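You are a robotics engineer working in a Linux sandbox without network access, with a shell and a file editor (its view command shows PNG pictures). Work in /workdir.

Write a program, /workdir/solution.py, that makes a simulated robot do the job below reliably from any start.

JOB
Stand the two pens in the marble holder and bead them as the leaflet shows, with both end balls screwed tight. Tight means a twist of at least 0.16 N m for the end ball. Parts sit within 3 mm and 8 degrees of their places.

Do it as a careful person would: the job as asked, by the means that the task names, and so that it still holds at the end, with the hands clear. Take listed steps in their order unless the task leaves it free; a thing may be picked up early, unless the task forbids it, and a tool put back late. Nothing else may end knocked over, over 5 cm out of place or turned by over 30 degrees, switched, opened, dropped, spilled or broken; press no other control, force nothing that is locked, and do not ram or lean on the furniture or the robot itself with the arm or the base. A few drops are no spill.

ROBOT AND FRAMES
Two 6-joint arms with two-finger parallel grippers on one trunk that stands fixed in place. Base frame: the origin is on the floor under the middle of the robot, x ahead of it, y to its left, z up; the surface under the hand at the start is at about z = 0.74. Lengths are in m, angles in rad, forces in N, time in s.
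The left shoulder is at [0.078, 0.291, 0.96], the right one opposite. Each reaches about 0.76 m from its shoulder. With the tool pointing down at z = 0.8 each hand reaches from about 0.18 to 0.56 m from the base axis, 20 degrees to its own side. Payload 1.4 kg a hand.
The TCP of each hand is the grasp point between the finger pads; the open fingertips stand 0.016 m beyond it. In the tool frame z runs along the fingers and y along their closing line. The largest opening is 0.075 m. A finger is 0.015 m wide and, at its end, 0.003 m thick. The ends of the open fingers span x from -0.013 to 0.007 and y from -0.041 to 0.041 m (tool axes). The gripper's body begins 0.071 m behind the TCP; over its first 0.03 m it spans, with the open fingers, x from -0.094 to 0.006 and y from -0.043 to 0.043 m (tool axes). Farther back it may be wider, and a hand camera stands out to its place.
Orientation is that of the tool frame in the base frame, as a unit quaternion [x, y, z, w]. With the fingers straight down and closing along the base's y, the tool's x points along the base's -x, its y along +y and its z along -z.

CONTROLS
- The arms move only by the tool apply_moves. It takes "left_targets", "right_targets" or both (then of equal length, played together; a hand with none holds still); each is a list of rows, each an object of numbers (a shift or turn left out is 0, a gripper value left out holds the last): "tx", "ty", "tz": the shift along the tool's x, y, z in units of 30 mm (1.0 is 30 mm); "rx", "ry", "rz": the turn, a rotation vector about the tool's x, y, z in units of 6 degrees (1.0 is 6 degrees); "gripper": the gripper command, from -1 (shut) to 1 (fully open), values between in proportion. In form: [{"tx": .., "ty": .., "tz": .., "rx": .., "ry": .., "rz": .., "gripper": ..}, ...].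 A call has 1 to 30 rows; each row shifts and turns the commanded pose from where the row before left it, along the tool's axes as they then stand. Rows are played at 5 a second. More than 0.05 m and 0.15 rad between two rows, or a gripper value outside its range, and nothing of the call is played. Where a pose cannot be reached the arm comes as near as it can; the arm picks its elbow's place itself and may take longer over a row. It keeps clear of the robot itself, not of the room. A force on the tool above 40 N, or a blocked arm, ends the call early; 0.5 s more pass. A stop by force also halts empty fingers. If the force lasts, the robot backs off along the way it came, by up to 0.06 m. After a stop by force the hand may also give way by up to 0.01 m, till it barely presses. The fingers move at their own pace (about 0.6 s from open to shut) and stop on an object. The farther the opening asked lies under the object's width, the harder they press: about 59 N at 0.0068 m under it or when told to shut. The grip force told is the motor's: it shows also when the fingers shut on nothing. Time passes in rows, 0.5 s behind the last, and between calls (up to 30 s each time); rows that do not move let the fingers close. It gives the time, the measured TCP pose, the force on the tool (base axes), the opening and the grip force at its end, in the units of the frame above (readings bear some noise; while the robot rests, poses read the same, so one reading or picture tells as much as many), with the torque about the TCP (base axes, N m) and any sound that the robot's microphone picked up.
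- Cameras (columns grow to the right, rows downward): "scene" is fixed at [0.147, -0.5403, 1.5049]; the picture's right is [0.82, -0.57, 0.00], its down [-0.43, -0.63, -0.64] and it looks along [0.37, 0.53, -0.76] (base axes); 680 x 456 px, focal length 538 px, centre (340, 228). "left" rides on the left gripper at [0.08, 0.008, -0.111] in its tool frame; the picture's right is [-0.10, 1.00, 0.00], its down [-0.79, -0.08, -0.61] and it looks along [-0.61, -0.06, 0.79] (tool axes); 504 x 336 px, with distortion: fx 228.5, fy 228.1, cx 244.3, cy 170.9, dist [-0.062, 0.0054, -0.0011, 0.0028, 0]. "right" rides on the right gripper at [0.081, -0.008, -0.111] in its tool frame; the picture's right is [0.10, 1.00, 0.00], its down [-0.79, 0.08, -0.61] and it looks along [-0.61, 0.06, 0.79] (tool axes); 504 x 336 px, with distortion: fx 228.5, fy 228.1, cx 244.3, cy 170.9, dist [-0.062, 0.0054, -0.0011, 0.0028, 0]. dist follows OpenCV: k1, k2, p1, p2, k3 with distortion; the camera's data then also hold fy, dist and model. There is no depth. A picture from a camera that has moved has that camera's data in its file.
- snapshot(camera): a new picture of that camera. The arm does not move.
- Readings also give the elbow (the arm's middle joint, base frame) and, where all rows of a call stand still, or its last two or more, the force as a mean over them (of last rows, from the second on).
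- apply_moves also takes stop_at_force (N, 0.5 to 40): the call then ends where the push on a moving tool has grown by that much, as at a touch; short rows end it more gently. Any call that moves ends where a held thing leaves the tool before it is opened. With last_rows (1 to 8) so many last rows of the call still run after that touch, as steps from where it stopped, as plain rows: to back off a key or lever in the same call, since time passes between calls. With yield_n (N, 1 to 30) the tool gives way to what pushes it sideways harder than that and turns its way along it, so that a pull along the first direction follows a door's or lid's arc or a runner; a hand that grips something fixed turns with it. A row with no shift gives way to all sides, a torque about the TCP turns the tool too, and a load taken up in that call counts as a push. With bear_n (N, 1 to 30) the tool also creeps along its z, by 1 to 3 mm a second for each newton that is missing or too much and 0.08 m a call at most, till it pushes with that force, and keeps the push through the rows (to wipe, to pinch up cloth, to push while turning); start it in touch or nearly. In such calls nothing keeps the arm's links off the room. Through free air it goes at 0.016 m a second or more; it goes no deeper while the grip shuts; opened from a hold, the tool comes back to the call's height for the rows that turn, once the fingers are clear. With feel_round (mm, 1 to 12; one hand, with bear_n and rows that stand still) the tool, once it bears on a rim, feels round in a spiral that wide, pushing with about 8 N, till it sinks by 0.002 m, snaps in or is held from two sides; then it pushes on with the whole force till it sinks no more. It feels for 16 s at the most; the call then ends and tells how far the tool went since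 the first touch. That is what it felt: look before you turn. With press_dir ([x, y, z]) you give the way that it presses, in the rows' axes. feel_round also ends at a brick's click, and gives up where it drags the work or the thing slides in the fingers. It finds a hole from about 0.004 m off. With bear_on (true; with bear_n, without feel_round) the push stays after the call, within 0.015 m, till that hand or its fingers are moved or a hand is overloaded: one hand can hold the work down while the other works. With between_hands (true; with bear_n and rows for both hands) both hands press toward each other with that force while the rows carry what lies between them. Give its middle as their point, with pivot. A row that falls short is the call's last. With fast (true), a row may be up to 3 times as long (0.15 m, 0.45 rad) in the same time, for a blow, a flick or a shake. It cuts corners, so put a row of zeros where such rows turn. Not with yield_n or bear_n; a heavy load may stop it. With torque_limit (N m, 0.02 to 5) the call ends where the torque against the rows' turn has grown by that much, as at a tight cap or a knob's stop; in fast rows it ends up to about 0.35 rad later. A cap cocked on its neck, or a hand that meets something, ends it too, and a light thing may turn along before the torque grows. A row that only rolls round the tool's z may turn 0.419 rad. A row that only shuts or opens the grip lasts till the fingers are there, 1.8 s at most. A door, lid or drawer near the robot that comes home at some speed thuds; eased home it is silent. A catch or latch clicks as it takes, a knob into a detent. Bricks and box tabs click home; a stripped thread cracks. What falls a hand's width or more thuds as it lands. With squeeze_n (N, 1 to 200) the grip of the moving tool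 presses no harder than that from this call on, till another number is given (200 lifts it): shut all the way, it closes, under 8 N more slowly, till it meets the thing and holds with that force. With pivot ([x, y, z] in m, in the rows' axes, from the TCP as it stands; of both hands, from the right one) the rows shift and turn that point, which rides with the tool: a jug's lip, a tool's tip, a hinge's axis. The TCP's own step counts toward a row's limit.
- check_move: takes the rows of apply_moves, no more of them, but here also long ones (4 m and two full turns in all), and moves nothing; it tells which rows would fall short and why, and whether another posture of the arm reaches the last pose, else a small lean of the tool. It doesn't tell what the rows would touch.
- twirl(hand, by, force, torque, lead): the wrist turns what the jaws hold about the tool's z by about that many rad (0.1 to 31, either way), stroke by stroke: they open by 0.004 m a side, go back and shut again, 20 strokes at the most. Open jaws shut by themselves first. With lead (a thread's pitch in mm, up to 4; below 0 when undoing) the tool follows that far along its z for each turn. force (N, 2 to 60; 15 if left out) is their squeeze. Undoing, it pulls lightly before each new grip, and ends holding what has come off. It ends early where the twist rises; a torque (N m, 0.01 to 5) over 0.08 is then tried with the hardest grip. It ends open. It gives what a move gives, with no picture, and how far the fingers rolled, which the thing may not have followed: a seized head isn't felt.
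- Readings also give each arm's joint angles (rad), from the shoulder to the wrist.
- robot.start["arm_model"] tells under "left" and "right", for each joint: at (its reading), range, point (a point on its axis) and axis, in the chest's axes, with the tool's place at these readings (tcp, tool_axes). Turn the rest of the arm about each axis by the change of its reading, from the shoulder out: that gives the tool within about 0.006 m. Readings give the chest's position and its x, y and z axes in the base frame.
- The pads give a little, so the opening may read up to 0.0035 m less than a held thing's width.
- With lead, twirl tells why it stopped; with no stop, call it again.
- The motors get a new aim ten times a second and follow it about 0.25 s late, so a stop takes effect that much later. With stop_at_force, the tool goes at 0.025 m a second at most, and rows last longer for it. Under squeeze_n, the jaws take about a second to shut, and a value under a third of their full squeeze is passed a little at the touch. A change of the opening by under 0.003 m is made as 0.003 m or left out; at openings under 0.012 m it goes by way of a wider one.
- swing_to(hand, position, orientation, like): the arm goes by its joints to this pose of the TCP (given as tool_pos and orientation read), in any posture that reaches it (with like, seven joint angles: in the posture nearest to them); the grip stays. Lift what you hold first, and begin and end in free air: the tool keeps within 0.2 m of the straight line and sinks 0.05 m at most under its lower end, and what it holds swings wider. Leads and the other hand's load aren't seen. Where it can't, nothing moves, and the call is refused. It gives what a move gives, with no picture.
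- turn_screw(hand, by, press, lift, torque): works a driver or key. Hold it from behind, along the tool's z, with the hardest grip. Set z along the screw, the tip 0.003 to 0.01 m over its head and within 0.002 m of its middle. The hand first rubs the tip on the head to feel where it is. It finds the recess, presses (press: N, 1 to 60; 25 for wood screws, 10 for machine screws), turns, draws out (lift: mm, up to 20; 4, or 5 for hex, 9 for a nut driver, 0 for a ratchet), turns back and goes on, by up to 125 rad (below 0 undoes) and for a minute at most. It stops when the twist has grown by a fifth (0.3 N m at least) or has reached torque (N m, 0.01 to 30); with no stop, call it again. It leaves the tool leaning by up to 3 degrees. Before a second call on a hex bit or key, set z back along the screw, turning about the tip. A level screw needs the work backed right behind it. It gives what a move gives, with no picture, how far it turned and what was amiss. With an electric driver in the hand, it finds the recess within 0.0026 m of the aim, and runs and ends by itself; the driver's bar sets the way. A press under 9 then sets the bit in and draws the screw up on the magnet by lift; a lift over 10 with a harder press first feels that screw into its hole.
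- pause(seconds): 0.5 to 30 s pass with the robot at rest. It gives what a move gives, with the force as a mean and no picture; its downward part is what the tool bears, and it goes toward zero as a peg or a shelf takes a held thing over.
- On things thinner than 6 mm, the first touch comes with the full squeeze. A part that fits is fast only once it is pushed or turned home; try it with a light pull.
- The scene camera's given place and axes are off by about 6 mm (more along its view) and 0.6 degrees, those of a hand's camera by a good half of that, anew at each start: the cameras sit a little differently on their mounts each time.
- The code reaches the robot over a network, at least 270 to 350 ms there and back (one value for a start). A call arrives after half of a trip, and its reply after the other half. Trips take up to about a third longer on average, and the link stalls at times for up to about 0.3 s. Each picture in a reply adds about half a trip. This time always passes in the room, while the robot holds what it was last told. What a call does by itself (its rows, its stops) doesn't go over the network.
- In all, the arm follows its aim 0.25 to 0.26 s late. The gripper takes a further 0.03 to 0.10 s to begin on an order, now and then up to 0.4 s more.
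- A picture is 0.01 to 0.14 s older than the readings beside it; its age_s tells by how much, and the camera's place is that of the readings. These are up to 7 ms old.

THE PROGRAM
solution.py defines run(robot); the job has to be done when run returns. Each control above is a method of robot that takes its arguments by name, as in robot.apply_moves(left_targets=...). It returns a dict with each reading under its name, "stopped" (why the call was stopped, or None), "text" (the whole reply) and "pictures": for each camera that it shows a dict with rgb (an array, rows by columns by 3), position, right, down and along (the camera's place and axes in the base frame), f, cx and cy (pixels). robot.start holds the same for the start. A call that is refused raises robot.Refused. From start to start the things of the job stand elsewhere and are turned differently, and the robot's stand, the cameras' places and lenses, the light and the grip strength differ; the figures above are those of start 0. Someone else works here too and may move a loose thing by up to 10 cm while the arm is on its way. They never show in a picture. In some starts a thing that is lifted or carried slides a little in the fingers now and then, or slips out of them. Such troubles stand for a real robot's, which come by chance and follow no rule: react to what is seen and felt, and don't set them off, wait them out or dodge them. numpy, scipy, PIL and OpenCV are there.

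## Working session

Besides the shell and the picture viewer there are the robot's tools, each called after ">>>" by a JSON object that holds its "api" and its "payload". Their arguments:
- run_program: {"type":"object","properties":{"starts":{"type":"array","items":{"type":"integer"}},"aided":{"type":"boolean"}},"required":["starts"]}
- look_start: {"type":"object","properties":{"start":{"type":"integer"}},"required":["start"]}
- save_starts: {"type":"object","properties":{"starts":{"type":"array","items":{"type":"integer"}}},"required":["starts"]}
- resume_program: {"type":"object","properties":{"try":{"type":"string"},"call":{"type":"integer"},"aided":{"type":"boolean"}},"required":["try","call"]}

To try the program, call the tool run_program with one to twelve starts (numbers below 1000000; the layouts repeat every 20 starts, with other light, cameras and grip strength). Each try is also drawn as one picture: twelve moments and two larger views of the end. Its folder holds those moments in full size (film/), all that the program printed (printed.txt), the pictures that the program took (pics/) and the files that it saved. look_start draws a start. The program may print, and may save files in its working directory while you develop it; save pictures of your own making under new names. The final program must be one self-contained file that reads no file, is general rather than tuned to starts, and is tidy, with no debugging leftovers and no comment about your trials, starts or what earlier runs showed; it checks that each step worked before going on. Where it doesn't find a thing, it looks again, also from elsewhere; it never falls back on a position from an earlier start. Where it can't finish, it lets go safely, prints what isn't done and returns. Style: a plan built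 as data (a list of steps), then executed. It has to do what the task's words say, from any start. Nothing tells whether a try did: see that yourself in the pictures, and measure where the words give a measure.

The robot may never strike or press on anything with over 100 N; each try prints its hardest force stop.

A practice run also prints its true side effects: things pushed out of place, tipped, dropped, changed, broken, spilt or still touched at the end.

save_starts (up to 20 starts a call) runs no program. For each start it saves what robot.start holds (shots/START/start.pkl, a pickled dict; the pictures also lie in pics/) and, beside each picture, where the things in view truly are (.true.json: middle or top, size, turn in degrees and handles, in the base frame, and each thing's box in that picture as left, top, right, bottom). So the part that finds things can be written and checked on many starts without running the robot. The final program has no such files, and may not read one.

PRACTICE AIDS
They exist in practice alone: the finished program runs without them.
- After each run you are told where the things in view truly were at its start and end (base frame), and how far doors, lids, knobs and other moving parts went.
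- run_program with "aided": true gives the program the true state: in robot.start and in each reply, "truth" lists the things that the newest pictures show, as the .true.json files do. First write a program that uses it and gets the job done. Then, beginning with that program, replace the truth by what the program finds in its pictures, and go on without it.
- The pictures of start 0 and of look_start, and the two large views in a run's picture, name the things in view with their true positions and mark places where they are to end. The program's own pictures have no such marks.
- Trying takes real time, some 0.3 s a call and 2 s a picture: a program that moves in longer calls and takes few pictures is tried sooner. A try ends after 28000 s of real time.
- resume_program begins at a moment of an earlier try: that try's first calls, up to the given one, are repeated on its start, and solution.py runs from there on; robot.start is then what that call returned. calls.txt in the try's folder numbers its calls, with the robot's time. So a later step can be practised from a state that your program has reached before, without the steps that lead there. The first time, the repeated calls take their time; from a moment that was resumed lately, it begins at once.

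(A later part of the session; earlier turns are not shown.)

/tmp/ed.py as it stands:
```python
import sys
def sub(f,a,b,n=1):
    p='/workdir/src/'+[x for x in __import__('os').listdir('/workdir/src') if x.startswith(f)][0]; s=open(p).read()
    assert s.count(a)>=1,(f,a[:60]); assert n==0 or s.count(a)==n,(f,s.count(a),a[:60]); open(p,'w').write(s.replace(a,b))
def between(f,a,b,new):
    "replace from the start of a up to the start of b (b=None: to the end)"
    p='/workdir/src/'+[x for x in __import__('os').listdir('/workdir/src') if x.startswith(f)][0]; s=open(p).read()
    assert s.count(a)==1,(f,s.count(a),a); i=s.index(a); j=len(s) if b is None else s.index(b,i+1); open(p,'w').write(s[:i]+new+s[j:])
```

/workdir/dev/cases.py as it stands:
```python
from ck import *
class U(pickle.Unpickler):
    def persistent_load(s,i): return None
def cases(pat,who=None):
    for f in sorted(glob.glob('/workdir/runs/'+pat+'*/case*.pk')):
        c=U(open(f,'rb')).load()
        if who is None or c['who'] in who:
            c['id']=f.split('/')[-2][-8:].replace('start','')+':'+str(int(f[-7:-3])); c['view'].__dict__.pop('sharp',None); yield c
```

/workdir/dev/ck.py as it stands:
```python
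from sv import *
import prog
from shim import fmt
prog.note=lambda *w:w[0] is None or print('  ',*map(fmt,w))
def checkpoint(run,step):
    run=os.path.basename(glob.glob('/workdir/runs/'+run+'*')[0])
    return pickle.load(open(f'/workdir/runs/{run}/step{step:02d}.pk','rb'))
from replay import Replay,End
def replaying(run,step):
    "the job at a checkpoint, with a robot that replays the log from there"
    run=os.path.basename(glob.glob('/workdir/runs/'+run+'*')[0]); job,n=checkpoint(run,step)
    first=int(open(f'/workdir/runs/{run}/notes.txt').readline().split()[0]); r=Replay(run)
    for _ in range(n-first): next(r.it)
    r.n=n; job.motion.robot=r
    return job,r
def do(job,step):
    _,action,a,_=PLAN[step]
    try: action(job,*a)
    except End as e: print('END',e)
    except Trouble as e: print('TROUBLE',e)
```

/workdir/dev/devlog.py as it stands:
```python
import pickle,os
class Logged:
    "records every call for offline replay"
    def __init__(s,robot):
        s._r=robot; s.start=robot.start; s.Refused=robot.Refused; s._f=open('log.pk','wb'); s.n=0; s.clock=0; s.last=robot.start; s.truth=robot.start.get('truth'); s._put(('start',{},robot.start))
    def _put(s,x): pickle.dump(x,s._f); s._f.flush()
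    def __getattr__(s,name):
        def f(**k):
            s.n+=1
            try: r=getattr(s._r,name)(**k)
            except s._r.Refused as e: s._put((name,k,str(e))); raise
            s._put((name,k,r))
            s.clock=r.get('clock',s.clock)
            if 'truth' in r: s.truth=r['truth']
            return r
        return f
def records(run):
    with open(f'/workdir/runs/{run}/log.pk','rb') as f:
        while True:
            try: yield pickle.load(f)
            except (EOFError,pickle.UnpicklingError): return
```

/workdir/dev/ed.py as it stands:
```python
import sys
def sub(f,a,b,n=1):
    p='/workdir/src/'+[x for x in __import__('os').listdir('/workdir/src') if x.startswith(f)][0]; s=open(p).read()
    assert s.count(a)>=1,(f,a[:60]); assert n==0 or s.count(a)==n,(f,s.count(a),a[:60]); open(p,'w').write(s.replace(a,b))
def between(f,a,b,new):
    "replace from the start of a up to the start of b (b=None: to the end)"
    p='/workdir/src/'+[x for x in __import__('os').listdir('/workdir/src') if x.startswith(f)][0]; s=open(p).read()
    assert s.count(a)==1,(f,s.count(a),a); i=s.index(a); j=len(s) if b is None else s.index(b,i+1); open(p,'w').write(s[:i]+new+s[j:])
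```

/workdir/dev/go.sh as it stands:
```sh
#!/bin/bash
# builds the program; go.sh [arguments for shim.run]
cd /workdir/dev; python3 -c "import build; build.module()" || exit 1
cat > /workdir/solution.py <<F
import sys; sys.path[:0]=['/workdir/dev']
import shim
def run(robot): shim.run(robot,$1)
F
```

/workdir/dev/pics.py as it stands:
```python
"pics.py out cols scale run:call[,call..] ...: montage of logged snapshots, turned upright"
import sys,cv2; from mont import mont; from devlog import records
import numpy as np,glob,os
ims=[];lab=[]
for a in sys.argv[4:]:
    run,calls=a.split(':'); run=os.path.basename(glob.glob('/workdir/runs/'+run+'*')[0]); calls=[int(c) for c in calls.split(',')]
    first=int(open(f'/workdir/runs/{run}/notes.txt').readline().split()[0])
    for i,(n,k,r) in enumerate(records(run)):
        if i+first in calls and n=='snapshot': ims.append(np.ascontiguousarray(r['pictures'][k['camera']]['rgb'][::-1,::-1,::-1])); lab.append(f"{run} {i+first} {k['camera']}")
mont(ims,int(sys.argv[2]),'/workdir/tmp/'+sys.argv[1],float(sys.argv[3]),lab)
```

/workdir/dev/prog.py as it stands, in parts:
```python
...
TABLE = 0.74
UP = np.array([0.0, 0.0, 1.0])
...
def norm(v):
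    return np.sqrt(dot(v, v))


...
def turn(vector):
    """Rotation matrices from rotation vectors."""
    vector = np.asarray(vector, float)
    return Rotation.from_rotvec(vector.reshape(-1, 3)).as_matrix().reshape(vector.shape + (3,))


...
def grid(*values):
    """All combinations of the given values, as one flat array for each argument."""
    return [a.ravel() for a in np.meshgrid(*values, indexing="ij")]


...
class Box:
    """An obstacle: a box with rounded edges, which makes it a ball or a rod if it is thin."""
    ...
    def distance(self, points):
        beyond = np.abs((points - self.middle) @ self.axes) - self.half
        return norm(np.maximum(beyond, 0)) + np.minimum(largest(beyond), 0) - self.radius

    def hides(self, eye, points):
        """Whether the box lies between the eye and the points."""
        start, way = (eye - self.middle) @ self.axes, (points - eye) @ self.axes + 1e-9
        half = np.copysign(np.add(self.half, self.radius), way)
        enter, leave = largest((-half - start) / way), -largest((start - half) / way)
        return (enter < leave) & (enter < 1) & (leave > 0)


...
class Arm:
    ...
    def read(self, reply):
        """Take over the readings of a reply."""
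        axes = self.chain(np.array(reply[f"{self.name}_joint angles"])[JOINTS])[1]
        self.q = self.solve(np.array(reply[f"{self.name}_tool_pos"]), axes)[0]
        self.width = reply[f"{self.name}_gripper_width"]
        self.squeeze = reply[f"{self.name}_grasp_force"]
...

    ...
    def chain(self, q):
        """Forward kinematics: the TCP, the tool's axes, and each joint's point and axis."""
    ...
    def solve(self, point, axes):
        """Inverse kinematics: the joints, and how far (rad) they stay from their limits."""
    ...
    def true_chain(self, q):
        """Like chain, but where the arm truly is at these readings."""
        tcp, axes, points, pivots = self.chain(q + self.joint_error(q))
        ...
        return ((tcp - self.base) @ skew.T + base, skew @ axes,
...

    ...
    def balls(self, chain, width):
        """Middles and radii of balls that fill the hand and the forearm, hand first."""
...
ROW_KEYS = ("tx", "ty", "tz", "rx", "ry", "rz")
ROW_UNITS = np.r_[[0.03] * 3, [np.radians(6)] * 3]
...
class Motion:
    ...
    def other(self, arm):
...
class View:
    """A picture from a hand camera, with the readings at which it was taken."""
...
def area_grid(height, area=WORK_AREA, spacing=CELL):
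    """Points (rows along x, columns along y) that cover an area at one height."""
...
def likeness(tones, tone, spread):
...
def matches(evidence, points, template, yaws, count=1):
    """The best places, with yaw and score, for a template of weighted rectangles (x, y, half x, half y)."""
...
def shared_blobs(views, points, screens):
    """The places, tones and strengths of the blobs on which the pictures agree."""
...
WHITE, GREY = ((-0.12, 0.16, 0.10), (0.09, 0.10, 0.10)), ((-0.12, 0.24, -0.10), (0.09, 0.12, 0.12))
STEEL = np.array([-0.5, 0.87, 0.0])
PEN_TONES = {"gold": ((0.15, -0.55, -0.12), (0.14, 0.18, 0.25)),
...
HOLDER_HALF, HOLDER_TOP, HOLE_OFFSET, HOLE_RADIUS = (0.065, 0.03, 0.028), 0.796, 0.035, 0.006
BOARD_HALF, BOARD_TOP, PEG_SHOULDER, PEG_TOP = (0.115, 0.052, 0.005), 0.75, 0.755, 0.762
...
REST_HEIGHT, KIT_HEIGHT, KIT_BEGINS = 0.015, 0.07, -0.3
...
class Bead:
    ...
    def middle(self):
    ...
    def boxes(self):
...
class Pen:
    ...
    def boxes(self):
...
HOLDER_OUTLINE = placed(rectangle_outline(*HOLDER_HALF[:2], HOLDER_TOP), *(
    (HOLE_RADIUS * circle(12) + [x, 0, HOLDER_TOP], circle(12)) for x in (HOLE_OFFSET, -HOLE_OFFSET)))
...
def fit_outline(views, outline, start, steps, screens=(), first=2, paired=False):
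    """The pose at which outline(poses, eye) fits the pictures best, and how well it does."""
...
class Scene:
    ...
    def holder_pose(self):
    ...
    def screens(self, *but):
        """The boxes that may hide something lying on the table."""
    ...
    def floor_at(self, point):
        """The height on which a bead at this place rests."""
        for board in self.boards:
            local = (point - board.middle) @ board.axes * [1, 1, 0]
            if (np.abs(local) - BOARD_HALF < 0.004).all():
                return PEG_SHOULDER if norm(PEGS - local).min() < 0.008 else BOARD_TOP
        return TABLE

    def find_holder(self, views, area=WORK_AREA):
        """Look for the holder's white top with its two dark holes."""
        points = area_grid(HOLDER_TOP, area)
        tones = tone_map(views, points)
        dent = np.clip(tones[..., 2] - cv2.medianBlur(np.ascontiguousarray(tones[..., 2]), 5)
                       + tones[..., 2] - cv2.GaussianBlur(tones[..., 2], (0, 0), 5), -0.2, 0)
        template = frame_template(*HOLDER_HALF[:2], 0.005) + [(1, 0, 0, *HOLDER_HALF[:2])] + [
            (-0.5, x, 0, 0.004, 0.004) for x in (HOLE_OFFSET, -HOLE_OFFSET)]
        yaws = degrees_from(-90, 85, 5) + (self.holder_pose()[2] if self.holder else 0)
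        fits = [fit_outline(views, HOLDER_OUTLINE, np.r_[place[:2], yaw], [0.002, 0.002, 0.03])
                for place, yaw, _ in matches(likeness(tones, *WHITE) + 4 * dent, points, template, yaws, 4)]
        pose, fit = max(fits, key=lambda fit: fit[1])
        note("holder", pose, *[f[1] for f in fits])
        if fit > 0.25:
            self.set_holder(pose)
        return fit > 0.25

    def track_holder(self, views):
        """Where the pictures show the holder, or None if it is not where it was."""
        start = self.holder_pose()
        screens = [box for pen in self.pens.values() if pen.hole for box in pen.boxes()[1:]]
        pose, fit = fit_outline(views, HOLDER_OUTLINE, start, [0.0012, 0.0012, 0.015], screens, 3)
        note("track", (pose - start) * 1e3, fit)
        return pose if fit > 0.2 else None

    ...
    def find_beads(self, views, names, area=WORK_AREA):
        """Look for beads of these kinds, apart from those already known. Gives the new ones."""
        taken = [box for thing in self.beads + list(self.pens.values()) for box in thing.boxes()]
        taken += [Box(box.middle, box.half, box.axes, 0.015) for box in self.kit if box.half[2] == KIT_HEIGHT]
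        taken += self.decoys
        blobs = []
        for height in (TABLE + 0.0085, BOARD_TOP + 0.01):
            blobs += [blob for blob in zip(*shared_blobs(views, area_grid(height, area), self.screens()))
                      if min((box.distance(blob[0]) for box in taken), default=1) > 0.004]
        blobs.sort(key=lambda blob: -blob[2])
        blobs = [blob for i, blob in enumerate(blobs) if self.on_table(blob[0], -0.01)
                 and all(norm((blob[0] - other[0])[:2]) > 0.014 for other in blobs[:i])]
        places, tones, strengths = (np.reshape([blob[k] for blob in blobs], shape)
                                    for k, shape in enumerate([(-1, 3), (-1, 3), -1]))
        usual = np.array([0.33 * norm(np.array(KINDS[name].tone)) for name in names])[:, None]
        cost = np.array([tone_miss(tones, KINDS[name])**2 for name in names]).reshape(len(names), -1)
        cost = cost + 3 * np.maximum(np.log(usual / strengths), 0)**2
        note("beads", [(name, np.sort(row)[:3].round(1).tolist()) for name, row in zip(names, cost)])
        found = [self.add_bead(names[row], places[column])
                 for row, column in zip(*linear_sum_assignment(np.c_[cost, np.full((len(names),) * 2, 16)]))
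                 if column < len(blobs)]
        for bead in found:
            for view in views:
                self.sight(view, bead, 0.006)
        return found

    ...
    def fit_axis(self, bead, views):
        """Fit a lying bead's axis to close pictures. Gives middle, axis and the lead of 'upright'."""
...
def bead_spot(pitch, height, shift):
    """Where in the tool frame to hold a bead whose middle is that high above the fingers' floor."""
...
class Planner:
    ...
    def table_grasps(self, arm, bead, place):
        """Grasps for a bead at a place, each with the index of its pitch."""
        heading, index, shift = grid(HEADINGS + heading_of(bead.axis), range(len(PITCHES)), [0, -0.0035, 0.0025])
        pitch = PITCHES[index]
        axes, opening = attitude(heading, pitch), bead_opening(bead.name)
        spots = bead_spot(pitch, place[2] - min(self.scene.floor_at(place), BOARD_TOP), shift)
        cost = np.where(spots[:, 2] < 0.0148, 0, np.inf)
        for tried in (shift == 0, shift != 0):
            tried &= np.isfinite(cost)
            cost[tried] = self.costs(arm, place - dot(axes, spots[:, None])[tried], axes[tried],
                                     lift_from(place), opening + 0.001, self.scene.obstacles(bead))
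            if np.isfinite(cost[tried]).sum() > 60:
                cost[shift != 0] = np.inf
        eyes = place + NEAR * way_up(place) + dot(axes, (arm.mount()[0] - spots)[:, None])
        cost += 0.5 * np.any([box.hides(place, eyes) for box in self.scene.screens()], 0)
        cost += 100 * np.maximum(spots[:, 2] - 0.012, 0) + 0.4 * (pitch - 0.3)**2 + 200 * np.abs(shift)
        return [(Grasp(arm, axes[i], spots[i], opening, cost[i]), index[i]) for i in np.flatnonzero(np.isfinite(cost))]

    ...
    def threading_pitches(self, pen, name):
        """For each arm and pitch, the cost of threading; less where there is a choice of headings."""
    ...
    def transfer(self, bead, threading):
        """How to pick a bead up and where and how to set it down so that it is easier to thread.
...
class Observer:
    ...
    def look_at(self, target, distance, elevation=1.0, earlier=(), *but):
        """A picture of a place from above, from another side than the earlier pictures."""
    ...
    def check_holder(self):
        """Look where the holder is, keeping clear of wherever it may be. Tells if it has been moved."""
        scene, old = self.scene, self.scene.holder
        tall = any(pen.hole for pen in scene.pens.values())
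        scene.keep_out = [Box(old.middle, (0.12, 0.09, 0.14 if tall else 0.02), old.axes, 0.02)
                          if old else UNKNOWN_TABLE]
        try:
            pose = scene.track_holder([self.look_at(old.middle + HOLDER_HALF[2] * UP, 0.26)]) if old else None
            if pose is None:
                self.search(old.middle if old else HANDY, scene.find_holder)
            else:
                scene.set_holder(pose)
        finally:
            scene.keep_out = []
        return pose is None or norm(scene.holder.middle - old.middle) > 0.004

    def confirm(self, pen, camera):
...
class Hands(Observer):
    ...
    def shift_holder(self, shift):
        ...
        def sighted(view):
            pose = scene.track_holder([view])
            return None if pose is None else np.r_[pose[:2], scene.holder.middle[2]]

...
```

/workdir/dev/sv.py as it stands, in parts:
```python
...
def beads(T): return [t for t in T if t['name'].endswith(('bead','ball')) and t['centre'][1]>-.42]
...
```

```bash
cd /workdir/dev; cat > t62.py <<'E'
"t62.py runs: when the holder truly moved by more than 2.5 mm or 2.5 degrees, and the step"
from devlog import records
import sys,glob,numpy as np
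for f in sorted(glob.glob('/workdir/runs/'+sys.argv[1]+'*/notes.txt')):
    run=f.split('/')[-2]; L=[l.split() for l in open(f)]; first=int(L[0][0]); last=None; out=[]
    for i,(n,k,r) in enumerate(records(run)):
        if isinstance(r,str): continue
        for t in r.get('truth',[]):
            if 'holder' in t['name']:
                c=np.r_[np.array(t['centre'][:2])*1e3,t['yaw']]
                if last is None: last=prev=c
                if np.abs(c-prev).max()>2.5:
                    step=[' '.join(l[3:5]) for l in L if l[2]=='STEP' and int(l[0])<i+first][-1]
                    out.append('%d %s %s'%(i+first,step,(c-prev).round().astype(int).tolist()))
                prev=c
    print(run,'total',(prev-last).round(),' | '.join(out))
E
python3 t62.py 04[56]; python3 t30.py 046_start122 470 482 | cut -c1-150
```

```text
045_start100 total [ 0. -2.  3.] 
045_start101 total [0. 0. 0.] 
045_start105 total [-32.   0.  21.] 27 survey [-76, -173, -53] | 28 survey [76, 173, 53] | 42 survey [-76, -173, -53] | 43 survey [76, 173, 53] | 60 place_holder [-9, 4, 9] | 61 place_holder [-19, -3, 11] | 62 place_holder [-4, -1, 1] | 77 stand gold [-44, -173, -74] | 78 stand gold [44, 173, 74] | 94 stand gold [-44, -173, -74] | 95 stand gold [44, 173, 74] | 230 thread gold [-44, -173, -74] | 231 thread gold [44, 173, 74] | 235 thread gold [-44, -173, -74] | 236 thread gold [44, 173, 74] | 451 thread gold [-44, -173, -74] | 452 thread gold [44, 173, 74] | 472 thread gold [-44, -173, -74] | 473 thread gold [44, 173, 74] | 488 thread gold [-44, -173, -74] | 489 thread gold [44, 173, 74] | 517 thread gold [-44, -173, -74] | 518 thread gold [44, 173, 74] | 533 thread gold [-44, -173, -74] | 534 thread gold [44, 173, 74] | 576 thread gold [-44, -173, -74] | 577 thread gold [44, 173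, 74] | 581 thread gold [-44, -173, -74] | 582 thread gold [44, 173, 74] | 608 thread gold [-44, -173, -74] | 609 thread gold [44, 173, 74] | 627 thread gold [-44, -173, -74] | 628 thread gold [44, 173, 74] | 641 thread gold [-44, -173, -74] | 642 thread gold [44, 173, 74] | 701 thread purple [-44, -173, -74] | 702 thread purple [44, 173, 74] | 733 thread purple [-44, -173, -74] | 734 thread purple [44, 173, 74] | 792 thread purple [-44, -173, -74] | 793 thread purple [44, 173, 74] | 802 thread purple [-44, -173, -74] | 803 thread purple [44, 173, 74]
045_start106 total [-1. -3.  2.] 
045_start111 total [ 1. -2.  0.] 42 survey [-150, -477, -17] | 43 survey [150, 477, 17] | 77 stand purple [-150, -477, -17] | 78 stand purple [150, 477, 17] | 202 thread gold [-150, -477, -17] | 203 thread gold [150, 477, 17] | 205 thread gold [-150, -477, -17] | 206 thread gold [150, 477, 17] | 297 thread gold [-150, -477, -17] | 298 thread gold [150, 477, 17] | 304 thread gold [-150, -477, -17] | 305 thread gold [150, 477, 17] | 379 thread purple [-150, -477, -17] | 380 thread purple [150, 477, 17] | 595 thread purple [-150, -477, -17] | 596 thread purple [150, 477, 17]
045_start118 total [ -84. -484.  -10.] 112 stand purple [-84, -484, -10] | 113 stand purple [84, 484, 10] | 141 thread gold [-84, -484, -10] | 142 thread gold [84, 484, 10] | 381 thread gold [-84, -484, -10] | 382 thread gold [84, 484, 10] | 812 thread gold [-84, -484, -10]
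046_start122 total [-121. -482.  -34.] 380 thread purple [-121, -482, -34] | 381 thread purple [121, 482, 34] | 500 thread purple [15, -2, -11] | 632 thread purple [-136, -480, -23] | 633 thread purple [136, 480, 23] | 635 thread purple [-136, -480, -23] | 636 thread purple [136, 480, 23] | 820 thread purple [-136, -480, -23]
046_start123 total [  7. -12.   8.] 44 survey [-119, -529, 82] | 45 place_holder [119, 529, -82] | 712 tighten gold [0, 4, 4] | 722 tighten gold [-3, 2, 3] | 724 tighten gold [3, -7, -7] | 726 tighten gold [1, -7, 3] | 728 tighten gold [1, -2, 3] | 736 tighten gold [-123, -518, 76] | 737 tighten gold [123, 518, -76] | 740 tighten gold [-123, -518, 76] | 741 tighten gold [123, 518, -76] | 903 thread purple [-125, -516, 74] | 904 thread purple [125, 516, -74]
046_start124 total [-137. -428.  -90.] 27 survey [-137, -428, -90] | 28 survey [137, 428, 90] | 42 survey [-137, -428, -90] | 43 survey [137, 428, 90] | 77 stand purple [-137, -428, -90] | 78 stand purple [137, 428, 90] | 149 thread gold [-137, -428, -90] | 150 thread gold [137, 428, 90] | 152 thread gold [-137, -428, -90] | 153 thread gold [137, 428, 90] | 186 thread gold [-137, -428, -90] | 187 thread gold [137, 428, 90] | 189 thread gold [-137, -428, -90] | 190 thread gold [137, 428, 90] | 205 thread gold [-137, -428, -90] | 206 thread gold [137, 428, 90] | 208 thread gold [-137, -428, -90] | 209 thread gold [137, 428, 90] | 292 thread gold [-137, -428, -90] | 293 thread gold [137, 428, 90] | 481 thread gold [-137, -428, -90] | 482 thread gold [137, 428, 90] | 1041 inspect [-139, -428, -91]
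046_start127 total [-115. -433. -268.] 51 stand gold [-115, -433, -268] | 52 stand gold [115, 433, 268] | 79 stand purple [-115, -433, -268] | 80 stand purple [115, 433, 268] | 238 thread gold [-115, -433, -268] | 239 thread gold [115, 433, 268] | 332 thread purple [-115, -433, -268] | 333 thread purple [115, 433, 268] | 374 thread purple [-115, -433, -268] | 375 thread purple [115, 433, 268] | 667 tighten gold [-115, -433, -268] | 668 tighten gold [115, 433, 268] | 947 tighten purple [-117, -433, -270] | 948 tighten purple [117, 433, 270] | 1046 tighten purple [0, 1, -360] | 1072 tighten purple [-118, -433, 90] | 1073 tighten purple [118, 433, -90] | 1134 inspect [-118, -433, 90]
046_start128 total [-6. -5. -8.] 27 survey [-102, -492, -240] | 28 survey [102, 492, 240] | 199 thread gold [-102, -492, -240] | 200 thread gold [102, 492, 240] | 202 thread gold [-102, -492, -240] | 203 thread gold [102, 492, 240] | 443 thread purple [-102, -492, -240] | 444 thread purple [102, 492, 240] | 792 tighten gold [-6, -3, -6]
046_start130 total [0. 0. 0.] 2 survey [-107, -520, -94] | 3 survey [107, 520, 94] | 23 survey [-107, -520, -94] | 24 survey [107, 520, 94] | 44 survey [-107, -520, -94] | 45 place_holder [107, 520, 94] | 53 stand gold [-107, -520, -94] | 54 stand gold [107, 520, 94]
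046_start132 total [0. 0. 0.] 2 survey [-111, -478, -42] | 3 survey [111, 478, 42] | 23 survey [-111, -478, -42] | 24 survey [111, 478, 42] | 44 survey [-111, -478, -42] | 45 place_holder [111, 478, 42] | 51 stand gold [-111, -478, -42] | 52 stand gold [111, 478, 42] | 76 stand purple [-111, -478, -42] | 77 stand purple [111, 478, 42] | 192 thread gold [-111, -478, -42] | 193 thread gold [111, 478, 42] | 193 thread gold [-111, -478, -42] | 194 thread gold [111, 478, 42] | 243 thread gold [-111, -478, -42] | 244 thread gold [111, 478, 42] | 400 thread purple [-111, -478, -42] | 401 thread purple [111, 478, 42] | 418 thread purple [-111, -478, -42] | 419 thread purple [111, 478, 42]
046_start136 total [-35.   5.  25.] 902 thread purple [-34, 6, 25]
046_start137 total [ -66. -533.  -13.] 27 survey [-66, -533, -13] | 28 survey [66, 533, 13] | 51 stand gold [-66, -533, -13] | 52 stand gold [66, 533, 13] | 99 stand purple [-66, -533, -13] | 100 stand purple [66, 533, 13] | 131 thread gold [-66, -533, -13] | 132 thread gold [66, 533, 13] | 712 thread gold [-66, -533, -13] | 713 thread gold [66, 533, 13] | 867 tighten gold [-66, -534, -13] | 868 tighten gold [66, 534, 13] | 1302 inspect [-66, -534, -13]
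046_start139 total [ 1. 17. -9.] 813 tighten gold [-1, 4, -3] | 818 tighten gold [0, 4, -3]
470 apply_moves  1 {'squeeze_n': 200} 854.7 None [[1.1, -0.7, 0.5], [-3.0, -4.5, 0.4]]
471 apply_moves  3 {'stop_at_force': 25} 856.2 None [[0.7, 0.3, -0.7], [3.7, 8.1, -2.0]]
472 apply_moves  3 {} 857.7 None [[0.3, 0.0, -0.4], [-0.6, 0.2, -1.6]]
473 apply_moves  18 {} 862.3 None [[-0.6, -0.7, -0.9], [-1.1, 0.4, 1.2]]
474 apply_moves  20 {} 867.2 None [[7.8, -0.3, -0.6], [-0.8, 0.0, -0.3]]
475 apply_moves  4 {} 868.8 None [[2.6, 0.1, 0.0], [-4.9, -3.6, -2.1]]
476 apply_moves  1 {} 869.9 None [[2.4, 0.5, 0.1], [-7.3, -4.9, -2.6]]
477 snapshot right 0 {'camera': 'right'} None None [[0], [0]]
478 snapshot left 0 {'camera': 'left'} None None [[0], [0]]
479 apply_moves  2 {} 872.3 None [[2.2, -0.2, -0.5], [8.3, 5.6, 1.4]]
480 snapshot right 0 {'camera': 'right'} None None [[0], [0]]
481 snapshot left 0 {'camera': 'left'} None None [[0], [0]]
482 apply_moves  1 {} 874.5 None [[2.3, 0.2, -0.1], [-2.2, -1.2, -0.9]]
```

```bash
cd /workdir/dev; sed -i "s/'holder' in t/'marble' in t/" t62.py; python3 t30.py 046_start122 495 501 | cut -c1-110; python3 t57.py 046_start122 13 500 | head -32 | tr '\n' ' '; python3 t57.py 046_start122 13 499 | head -32 | tr '\n' ' '
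```

```text
495 snapshot left 0 {'camera': 'left'} None None [[0], [0]]
496 apply_moves  20 {} 894.5 None [[3.2, 0.6, 3.8], [-3.2, -1.4, -1.9]]
497 apply_moves  11 {} 897.6 None [[1.0, 0.0, 1.4], [-3.6, 1.5, 6.6]]
498 apply_moves  1 {'squeeze_n': 200} 899.0 None [[0.8, 0.5, 0.9], [-0.5, 3.5, 4.5]]
499 snapshot right 0 {'camera': 'right'} None None [[0], [0]]
500 apply_moves  11 {} 902.9 None [[0.0, -1.0, 0.4], [-0.6, 1.1, 1.4]]
501 snapshot right 0 {'camera': 'right'} None None [[0], [0]]
[289. -94. 795.] 17.3 [ 294. -109.  803.] 18.8 [ 297. -125.  810.] 28.7 [ 299. -142.  816.] 30.0 [ 300. -158.  821.] 30.0 [ 300. -174.  824.] 30.0 [ 298. -189.  826.] 30.0 [ 297. -205.  827.] 30.0 [ 295. -215.  821.] 30.0 [ 295. -215.  795.] 15.9 [ 295. -215.  788.] 12.4 clock: 902.9 left_tool_pos: [0.2716, 0.3993, 1.0608] left_orientation: [-0.022, 0.969, 0.036, 0.244] left_wrist_force: [0.0, -1.0, 0.4] left_wrist_torque: [-0.04, -0.02, -0.02] left_gripper_width: 0.075 left_grasp_force: 0.1 left_joint angles: [-0.469, -0.379, 0.0, 1.833, 1.208, 1.428, -0.389] left_ Traceback (most recent call last):
  File "/workdir/dev/t57.py", line 9, in <module>
    for row in k[arm.name+'_targets']:
               ~^^^^^^^^^^^^^^^^^^^^^
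KeyError: 'left_targets'
```

```bash
cd /workdir/dev; for c in 496 497; do python3 t57.py 046_start122 13 $c | grep '^\[' | tr '\n' ' '; echo; done; python3 - <<'E'
from devlog import records
for i,(n,k,r) in enumerate(records('046_start122')):
    if 488<=i<=503: print(i,n,list(k)[:1],r.get('clock'),[(t['centre'],t['yaw']) for t in r.get('truth',[]) if 'marble' in t['name']])
E
ls /workdir/runs/046_start122 | grep -v "^case\|^step"; cat /workdir/runs/046_start122/printed.txt | tail -5 | cut -c1-300
```

```text
[503.  30. 931.] 29.8 [506.  59. 944.] 30.0 [505.  87. 958.] 30.0 [502. 116. 970.] 30.0 [497. 143. 982.] 30.0 [489. 170. 993.] 30.0 [ 479.  195. 1003.] 30.0 [ 467.  220. 1013.] 30.0 [ 454.  243. 1022.] 30.0 [ 439.  264. 1030.] 30.0 [ 423.  284. 1037.] 30.0 [ 405.  303. 1043.] 30.0 [ 387.  320. 1049.] 30.0 [ 368.  335. 1054.] 30.0 [ 348.  349. 1058.] 30.0 [ 327.  361. 1061.] 30.0 [ 307.  371. 1064.] 30.0 [ 286.  380. 1066.] 30.0 [ 265.  388. 1067.] 30.0 [ 259.  390. 1067.] 30.0 
[435. -37. 934.] 23.7 [412. -44. 919.] 30.0 [388. -51. 907.] 30.0 [364. -58. 897.] 28.8 [339. -66. 889.] 30.0 [315. -74. 885.] 30.0 [292. -82. 883.] 30.0 [279. -86. 869.] 30.0 [279. -85. 835.] 30.0 [278. -85. 802.] 30.0 [277. -86. 793.] 30.0 
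488 apply_moves ['right_targets'] 879.8 [([0.446, -0.008, 0.768], -56.0)]
489 apply_moves ['right_targets'] 880.9 [([0.446, -0.008, 0.768], -56.0)]
490 apply_moves ['right_targets'] 881.9 [([0.446, -0.008, 0.768], -56.0)]
491 apply_moves ['right_targets'] 884.6 [([0.446, -0.008, 0.768], -56.0)]
492 apply_moves ['right_targets'] 885.9 [([0.446, -0.008, 0.768], -56.0)]
493 apply_moves ['right_targets'] 887.5 [([0.446, -0.008, 0.768], -56.0)]
494 apply_moves ['right_targets'] 889.0 [([0.446, -0.008, 0.768], -56.0)]
495 snapshot ['camera'] None [([0.446, -0.008, 0.768], -56.0)]
496 apply_moves ['left_targets'] 894.5 [([0.446, -0.008, 0.768], -56.0)]
497 apply_moves ['right_targets'] 897.6 [([0.446, -0.008, 0.768], -56.0)]
498 apply_moves ['right_targets'] 899.0 [([0.446, -0.008, 0.768], -56.0)]
499 snapshot ['camera'] None [([0.446, -0.008, 0.768], -56.0)]
500 apply_moves ['right_targets'] 902.9 [([0.461, -0.01, 0.768], -67.0)]
501 snapshot ['camera'] None [([0.461, -0.01, 0.768], -67.0)]
502 apply_moves ['right_targets'] 905.9 [([0.461, -0.01, 0.768], -67.0)]
503 apply_moves ['right_targets'] 907.3 [([0.461, -0.01, 0.768], -67.0)]
calls.txt
film
film.png
log.pk
notes.txt
pics
printed.txt
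solution.py
Trouble: the orange hexagon cannot be made out.
Trouble: the orange hexagon is out of reach.
Trouble: the orange hexagon is out of reach.
Trouble: the orange hexagon is out of reach.
Not done: thread a orange hexagon on the purple pen; set an end ball on the gold pen; scre
```

```bash
cd /workdir/dev; cat > t63.py <<'E'
"t63.py run step call: distance of the arm's balls to the holder and pens along the commanded path of a call"
from ck import *
run,step,call=sys.argv[1],int(sys.argv[2]),int(sys.argv[3])
job,n=checkpoint(run,step); run=os.path.basename(glob.glob('/workdir/runs/'+run+'*')[0]); S=job.scene
first=int(open(f'/workdir/runs/{run}/notes.txt').readline().split()[0]); print(S.holder_pose())
for i,(nm,k,r) in enumerate(records(run)):
    if i+first==call:
        arm=job.arms['right_targets' in k]; p,R=arm.chain(arm.q)[:2]; q=arm.q
        for row in k[arm.name+'_targets']:
            v=np.array([row.get(c,0) for c in ROW_KEYS])*ROW_UNITS
            ch=arm.true_chain(q); m,rad=arm.balls(ch,arm.width)
            d=[np.min([b.distance(m)-rad for b in B],0) for B in [[S.holder]]+[pen.boxes() for pen in S.pens.values()]]
            print((ch[0]*1e3).round(),q.round(2),[(int(x.argmin()),round(x.min()*1e3)) for x in d],(ch[2][3]*1e3).round())
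            p=p+R@v[:3]; R=R@turn(v[3:]); q=arm.solve(p,R)[0]
        break
    if not isinstance(r,str) and nm not in('snapshot','check_move'):
        for a in job.arms: a.read(r)
E
python3 t63.py 046_start122 13 500; python3 pics.py a.png 3 1 046_start122:495,499,501
```

```text
[ 0.44 -0.02 -0.99]
[279. -93. 785.] [0.63 0.84 1.57 1.06 1.38 0.34] [(35, 27), (46, 40), (46, 34)] [404. -50. 989.]
[ 284. -107.  794.] [0.59 0.73 1.68 0.97 1.38 0.25] [(35, 41), (44, 53), (46, 49)] [ 397.  -75. 1008.]
[ 288. -122.  802.] [0.55 0.63 1.79 0.89 1.37 0.16] [(35, 59), (35, 64), (44, 61)] [ 386. -100. 1024.]
[ 290. -138.  809.] [0.51 0.52 1.91 0.8  1.37 0.07] [(35, 79), (35, 78), (44, 72)] [ 372. -125. 1038.]
[ 291. -154.  815.] [ 0.48  0.42  2.02  0.72  1.37 -0.02] [(35, 100), (35, 95), (44, 88)] [ 355. -149. 1050.]
[ 291. -170.  819.] [ 0.44  0.31  2.13  0.63  1.37 -0.11] [(17, 118), (35, 113), (35, 106)] [ 337. -172. 1058.]
[ 290. -185.  821.] [ 0.4   0.21  2.24  0.54  1.37 -0.2 ] [(17, 135), (35, 132), (35, 124)] [ 316. -193. 1064.]
[ 288. -200.  823.] [ 0.36  0.11  2.35  0.46  1.37 -0.29] [(17, 153), (35, 152), (35, 143)] [ 293. -213. 1067.]
[ 286. -215.  823.] [ 0.32  0.    2.46  0.37  1.37 -0.38] [(17, 169), (35, 172), (35, 162)] [ 270. -231. 1066.]
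[ 284. -225.  816.] [ 0.29 -0.05  2.56  0.27  1.37 -0.45] [(17, 178), (35, 186), (35, 175)] [ 252. -243. 1058.]
[ 284. -225.  789.] [ 0.29  0.04  2.61  0.13  1.37 -0.44] [(17, 164), (35, 185), (35, 174)] [ 252. -242. 1031.]
```

View /workdir/tmp/a.png

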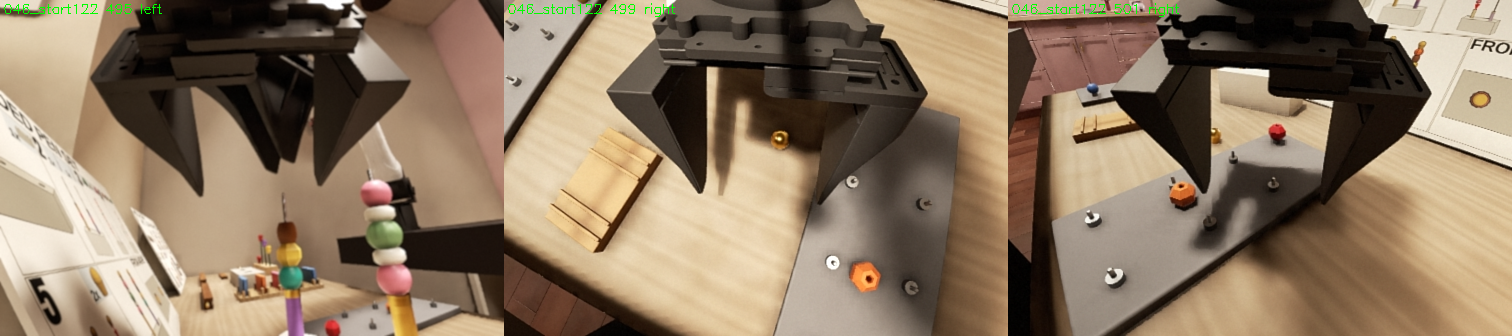

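```bash
cd /workdir/dev; cat > t64.py <<'E'
from ck import *
from cases import *
prog.note=lambda *a:None
import re
T=[];R=[]
for f in sorted(glob.glob('/workdir/runs/04[56]*/notes.txt')):
    step=''
    for l in open(f):
        w=l.replace('[',' ').replace(']',' ').split()
        if w[2]=='STEP': step=w[3]
        if w[2]=='track': T.append((f.split('/')[-2][-3:],w[0],step,*map(float,w[3:7])))
        if w[2]=='rod': R.append((f.split('/')[-2][-3:],w[0],w[3],float(w[4]),float(w[5])))
for kind in(True,False):
    A=np.array([t[3:] for t in T if (t[2]=='stand')==kind]); print('stand' if kind else 'other',len(A),'fit',np.percentile(A[:,3],[0,5,25,50,95]),'shift',np.percentile(norm(A[:,:2]),[50,90,97]),np.percentile(abs(A[:,2]),[50,90,97]))
print([t for t in T if t[2]!='stand' and (t[6]<0.4 or np.hypot(t[3],t[4])>3 or abs(t[5])>40)])
A=np.array([r[3:] for r in R]); print(len(A),np.percentile(abs(A[:,0]),[50,90,95,99]),np.percentile(A[:,1],[1,3,5,10,50]))
print(sorted({(r[0],int(r[1])//25*25,r[2]) for r in R if abs(r[3])>5 or r[4]<0.27}))
E
python3 t64.py
```

```text
stand 52 fit [0.24 0.31 0.38 0.41 0.49] shift [1.69 5.35 6.11] [ 5.85 20.18 61.71]
other 155 fit [0.17 0.36 0.45 0.47 0.51] shift [1.1  2.88 5.26] [ 4.2  17.24 75.8 ]
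[('100', '614', 'tighten', 1.1, 3.5, 4.0, 0.441), ('105', '53', 'place_holder', -0.3, 1.3, -1.1, 0.397), ('105', '67', 'place_holder', 3.1, -0.3, -13.7, 0.451), ('122', '554', 'thread', 6.1, -5.6, -75.8, 0.249), ('122', '565', 'thread', 5.7, 1.0, -10.8, 0.275), ('122', '629', 'thread', 3.6, 3.6, -75.8, 0.386), ('123', '733', 'tighten', 0.6, -3.8, 75.8, 0.18), ('124', '202', 'thread', 0.3, -1.5, 7.8, 0.384), ('127', '831', 'tighten', 1.3, 3.4, 0.1, 0.464), ('127', '938', 'tighten', 0.9, -1.5, 40.3, 0.47), ('128', '213', 'thread', 0.7, -0.2, -3.8, 0.396), ('128', '653', 'tighten', -1.1, 0.0, -1.3, 0.375), ('128', '794', 'tighten', -4.9, -1.0, -75.8, 0.373), ('128', '796', 'tighten', -0.2, -0.6, -50.0, 0.442), ('136', '903', 'thread', -3.7, -4.1, -4.9, 0.303), ('136', '926', 'thread', -1.8, -1.3, 66.2, 0.292), ('136', '933', 'thread', -0.3, 0.4, 75.8, 0.318), ('136', '940', 'thread', -1.2, -0.8, 8.4, 0.325), ('137', '749', 'tighten', 1.8, -2.8, -7.0, 0.498), ('139', '466', 'thread', -3.8, 1.1, 11.8, 0.432), ('139', '714', 'tighten', 5.3, -3.7, -20.3, 0.433), ('139', '839', 'tighten', 3.8, 2.1, 75.8, 0.172), ('139', '851', 'tighten', -6.0, 3.1, 19.6, 0.417), ('139', '1312', 'inspect', 1.2, 3.9, 11.5, 0.43)]
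1026 [1.49 4.   4.75 6.37] [0.3  0.38 0.4  0.42 0.51]
[('118', 250, 'right'), ('118', 275, 'right'), ('118', 300, 'right'), ('118', 325, 'right'), ('118', 350, 'right'), ('118', 400, 'right'), ('118', 450, 'right'), ('118', 475, 'right'), ('122', 500, 'left'), ('122', 500, 'right'), ('122', 525, 'left'), ('122', 525, 'right'), ('123', 175, 'left'), ('123', 200, 'left'), ('123', 225, 'left'), ('123', 250, 'left'), ('123', 300, 'left'), ('123', 300, 'right'), ('123', 525, 'right'), ('123', 550, 'right'), ('127', 800, 'left'), ('132', 300, 'left'), ('137', 975, 'left'), ('137', 1000, 'left')]
```

```bash
cd /workdir/dev; cat > e6.py <<'E'
from ed import *
# holder checks
sub('p4','''        fits = [fit_outline(views, HOLDER_OUTLINE, np.r_[place[:2], yaw], [0.002, 0.002, 0.03])
                for place, yaw, _ in matches(likeness(tones, *WHITE) + 4 * dent, points, template, yaws, 4)]
''','''        starts = [np.r_[place[:2], yaw] for place, yaw, _ in matches(
            likeness(tones, *WHITE) + 4 * dent, points, template, yaws, 4)]
        starts += [self.holder_pose()] if self.holder else []
        fits = [fit_outline(views, HOLDER_OUTLINE, start, [0.002, 0.002, 0.03]) for start in starts]
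''')
sub('p4','''    def track_holder(self, views):
        """Where the pictures show the holder, or None if it is not where it was."""
''','''    def track_holder(self, view, least=0.27):
        """Where a picture shows the holder, or None if it does not fit that well near where it was."""
''')
sub('p4','fit_outline(views, HOLDER_OUTLINE, start, [0.0012, 0.0012, 0.015], screens, 3)','fit_outline([view], HOLDER_OUTLINE, start, [0.0012, 0.0012, 0.015], screens, 3)')
sub('p4','return pose if fit > 0.2 else None','return pose if fit > least else None')
sub('p7','scene.track_holder([view])','scene.track_holder(view)',2)
sub('p6','''            pose = scene.track_holder([self.look_at(old.middle + HOLDER_HALF[2] * UP, 0.26)]) if old else None
''','''            pose = scene.track_holder(self.look_at(old.middle + HOLDER_HALF[2] * UP, 0.26), 0.39) if old else None
''')
sub('p6','''        return pose is None or norm(scene.holder.middle - old.middle) > 0.004
''','''        return not old or np.abs(scene.holder.distance(old.corners())).max() > 0.005
''')
sub('p1','''    def hides(self, eye, points):
''','''    def corners(self):
        return self.middle + (np.stack(grid(*[[-1, 1]] * 3), -1) * self.half) @ self.axes.T

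    def hides(self, eye, points):
''')
# beads on the holder
sub('p4','''        """The height on which a bead at this place rests."""
''','''        """The height on which a bead at this place rests."""
        if self.holder.distance(np.r_[point[:2], self.holder.middle[2]]) < 0:
            return HOLDER_TOP
''')
sub('p5','''        spots = bead_spot(pitch, place[2] - min(self.scene.floor_at(place), BOARD_TOP), shift)
''','''        floor = self.scene.floor_at(place)
        spots = bead_spot(pitch, place[2] - (BOARD_TOP if floor == PEG_SHOULDER else floor), shift)
''')
sub('p4','''        taken += [Box(box.middle, box.half, box.axes, 0.015) for box in self.kit if box.half[2] == KIT_HEIGHT]
        taken += self.decoys
        blobs = []
        for height in (TABLE + 0.0085, BOARD_TOP + 0.01):
            blobs += [blob for blob in zip(*shared_blobs(views, area_grid(height, area), self.screens()))
                      if min((box.distance(blob[0]) for box in taken), default=1) > 0.004]
        blobs.sort(key=lambda blob: -blob[2])
''','''        taken += [Box(box.middle, box.half + UP, box.axes, 0.015 if box.half[2] == KIT_HEIGHT else -0.007)
                  for box in self.kit] + self.decoys
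        blobs = [blob for height in (TABLE + 0.0085, BOARD_TOP + 0.01)
                 for blob in zip(*shared_blobs(views, area_grid(height, area), self.screens()))]
        on_holder = area_grid(HOLDER_TOP + 0.0085, self.holder.middle[:2] + np.array([[-0.08], [0.08]]))
        blobs += [(place, tone + [0, 0, MARBLE_LIGHTNESS], strength)
                  for place, tone, strength in zip(*shared_blobs(views, on_holder, self.screens()))
                  if self.floor_at(place) == HOLDER_TOP and any(pen.beads for pen in self.pens.values())]
        blobs = [blob for blob in blobs if min((box.distance(blob[0]) for box in taken), default=1) > 0.004]
        blobs.sort(key=lambda blob: -blob[2])
''')
sub('p4','STEEL = np.array([-0.5, 0.87, 0.0])','STEEL, MARBLE_LIGHTNESS = np.array([-0.5, 0.87, 0.0]), 0.1')
E
python3 e6.py; ./go.sh last=99; cat > t65.py <<'E'
from ck import *
job,r=replaying('046_start122',13)
# the searches after the drop, replayed as pictures only
run='046_start122'; S=job.scene; V=[]
S.pens['purple'].beads=S.pens['purple'].beads[:3]; S.beads=[b for b in S.beads if b.name!='orange hexagon']
for i,(n,k,rr) in enumerate(records(run)):
    if isinstance(rr,str): continue
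    if n not in('snapshot','check_move'):
        for a in job.arms: a.read(rr)
    if n=='snapshot' and 563<=i<=720:
        arm=job.arms[k['camera']=='right']; V.append((i,View(arm,job.motion.other(arm),rr['pictures'][k['camera']])))
print([i for i,_ in V])
vs=[v for i,v in V if 565<i<=573]
print(S.holder_pose()); print(S.find_holder(vs,S.holder.middle[:2]+np.array([[-.17],[.17]])),S.holder_pose())
B=S.find_beads(vs,['orange hexagon'],S.holder.middle[:2]+np.array([[-.17],[.17]])); print([(b.middle,len(b.mark.sightings)) for b in B])
for b in B:
    print(S.fit_axis(b,vs)); b.middle[:],b.axis=S.fit_axis(b,vs)[:2]
    print([len(job.planner.table_grasps(a,b,b.middle)) for a in job.arms]); print(job.planner.transfer(b,job.planner.threading_pitches(S.pens['purple'],b.name)))
E
python3 t65.py; python3 tt.py 046_start122 547 900 hexagon 0.461 -0.047 0.05
```

```text
[565, 567, 570, 573, 575, 578, 580, 583, 586, 588, 591, 594, 597, 600, 602, 605, 607, 609, 612, 614, 617, 620, 622, 625, 629, 631, 634, 637, 639, 642, 644, 647, 650, 652, 654, 656, 659, 662, 664, 667, 669, 671, 674, 676, 679, 682, 684, 687, 689, 691, 694, 696, 698, 700, 703, 705, 708, 711, 713, 715, 717, 720]
[ 0.44 -0.02 -0.99]
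   holder [0.5 -0 -1.2] 0.42 0.319 0.358 0.283 0.228
True [ 0.45 -0.02 -1.19]
   beads [('orange hexagon', [0.5, 9.8, 19.8])]
[(array([ 0.45, -0.05,  0.8 ]), 2)]
(array([ 0.45, -0.05,  0.81]), array([-0.48, -0.2 ,  0.85]), np.float32(-0.12970772))
547 961.4 [0.461, -0.047, 0.806] tilt 26 Traceback (most recent call last):
  File "/workdir/dev/t65.py", line 18, in <module>
    print([len(job.planner.table_grasps(a,b,b.middle)) for a in job.arms]); print(job.planner.transfer(b,job.planner.threading_pitches(S.pens['purple'],b.name)))
               ~~~~~~~~~~~~~~~~~~~~~~~~^^^^^^^^^^^^^^
  File "/workdir/dev/prog.py", line 1654, in table_grasps
    cost[tried] = self.costs(arm, place - dot(axes, spots[:, None])[tried], axes[tried],
                  ~~~~~~~~~~^^^^^^^^^^^^^^^^^^^^^^^^^^^^^^^^^^^^^^^^^^^^^^^^^^^^^^^^^^^^
                             lift_from(place), opening + 0.001, self.scene.obstacles(bead))
                             ^^^^^^^^^^^^^^^^^^^^^^^^^^^^^^^^^^^^^^^^^^^^^^^^^^^^^^^^^^^^^^
  File "/workdir/dev/prog.py", line 1639, in costs
    cost[part] = np.where(lack > self.leeway, np.inf,
                                 ^^^^^^^^^^^
AttributeError: 'Planner' object has no attribute 'leeway'
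```

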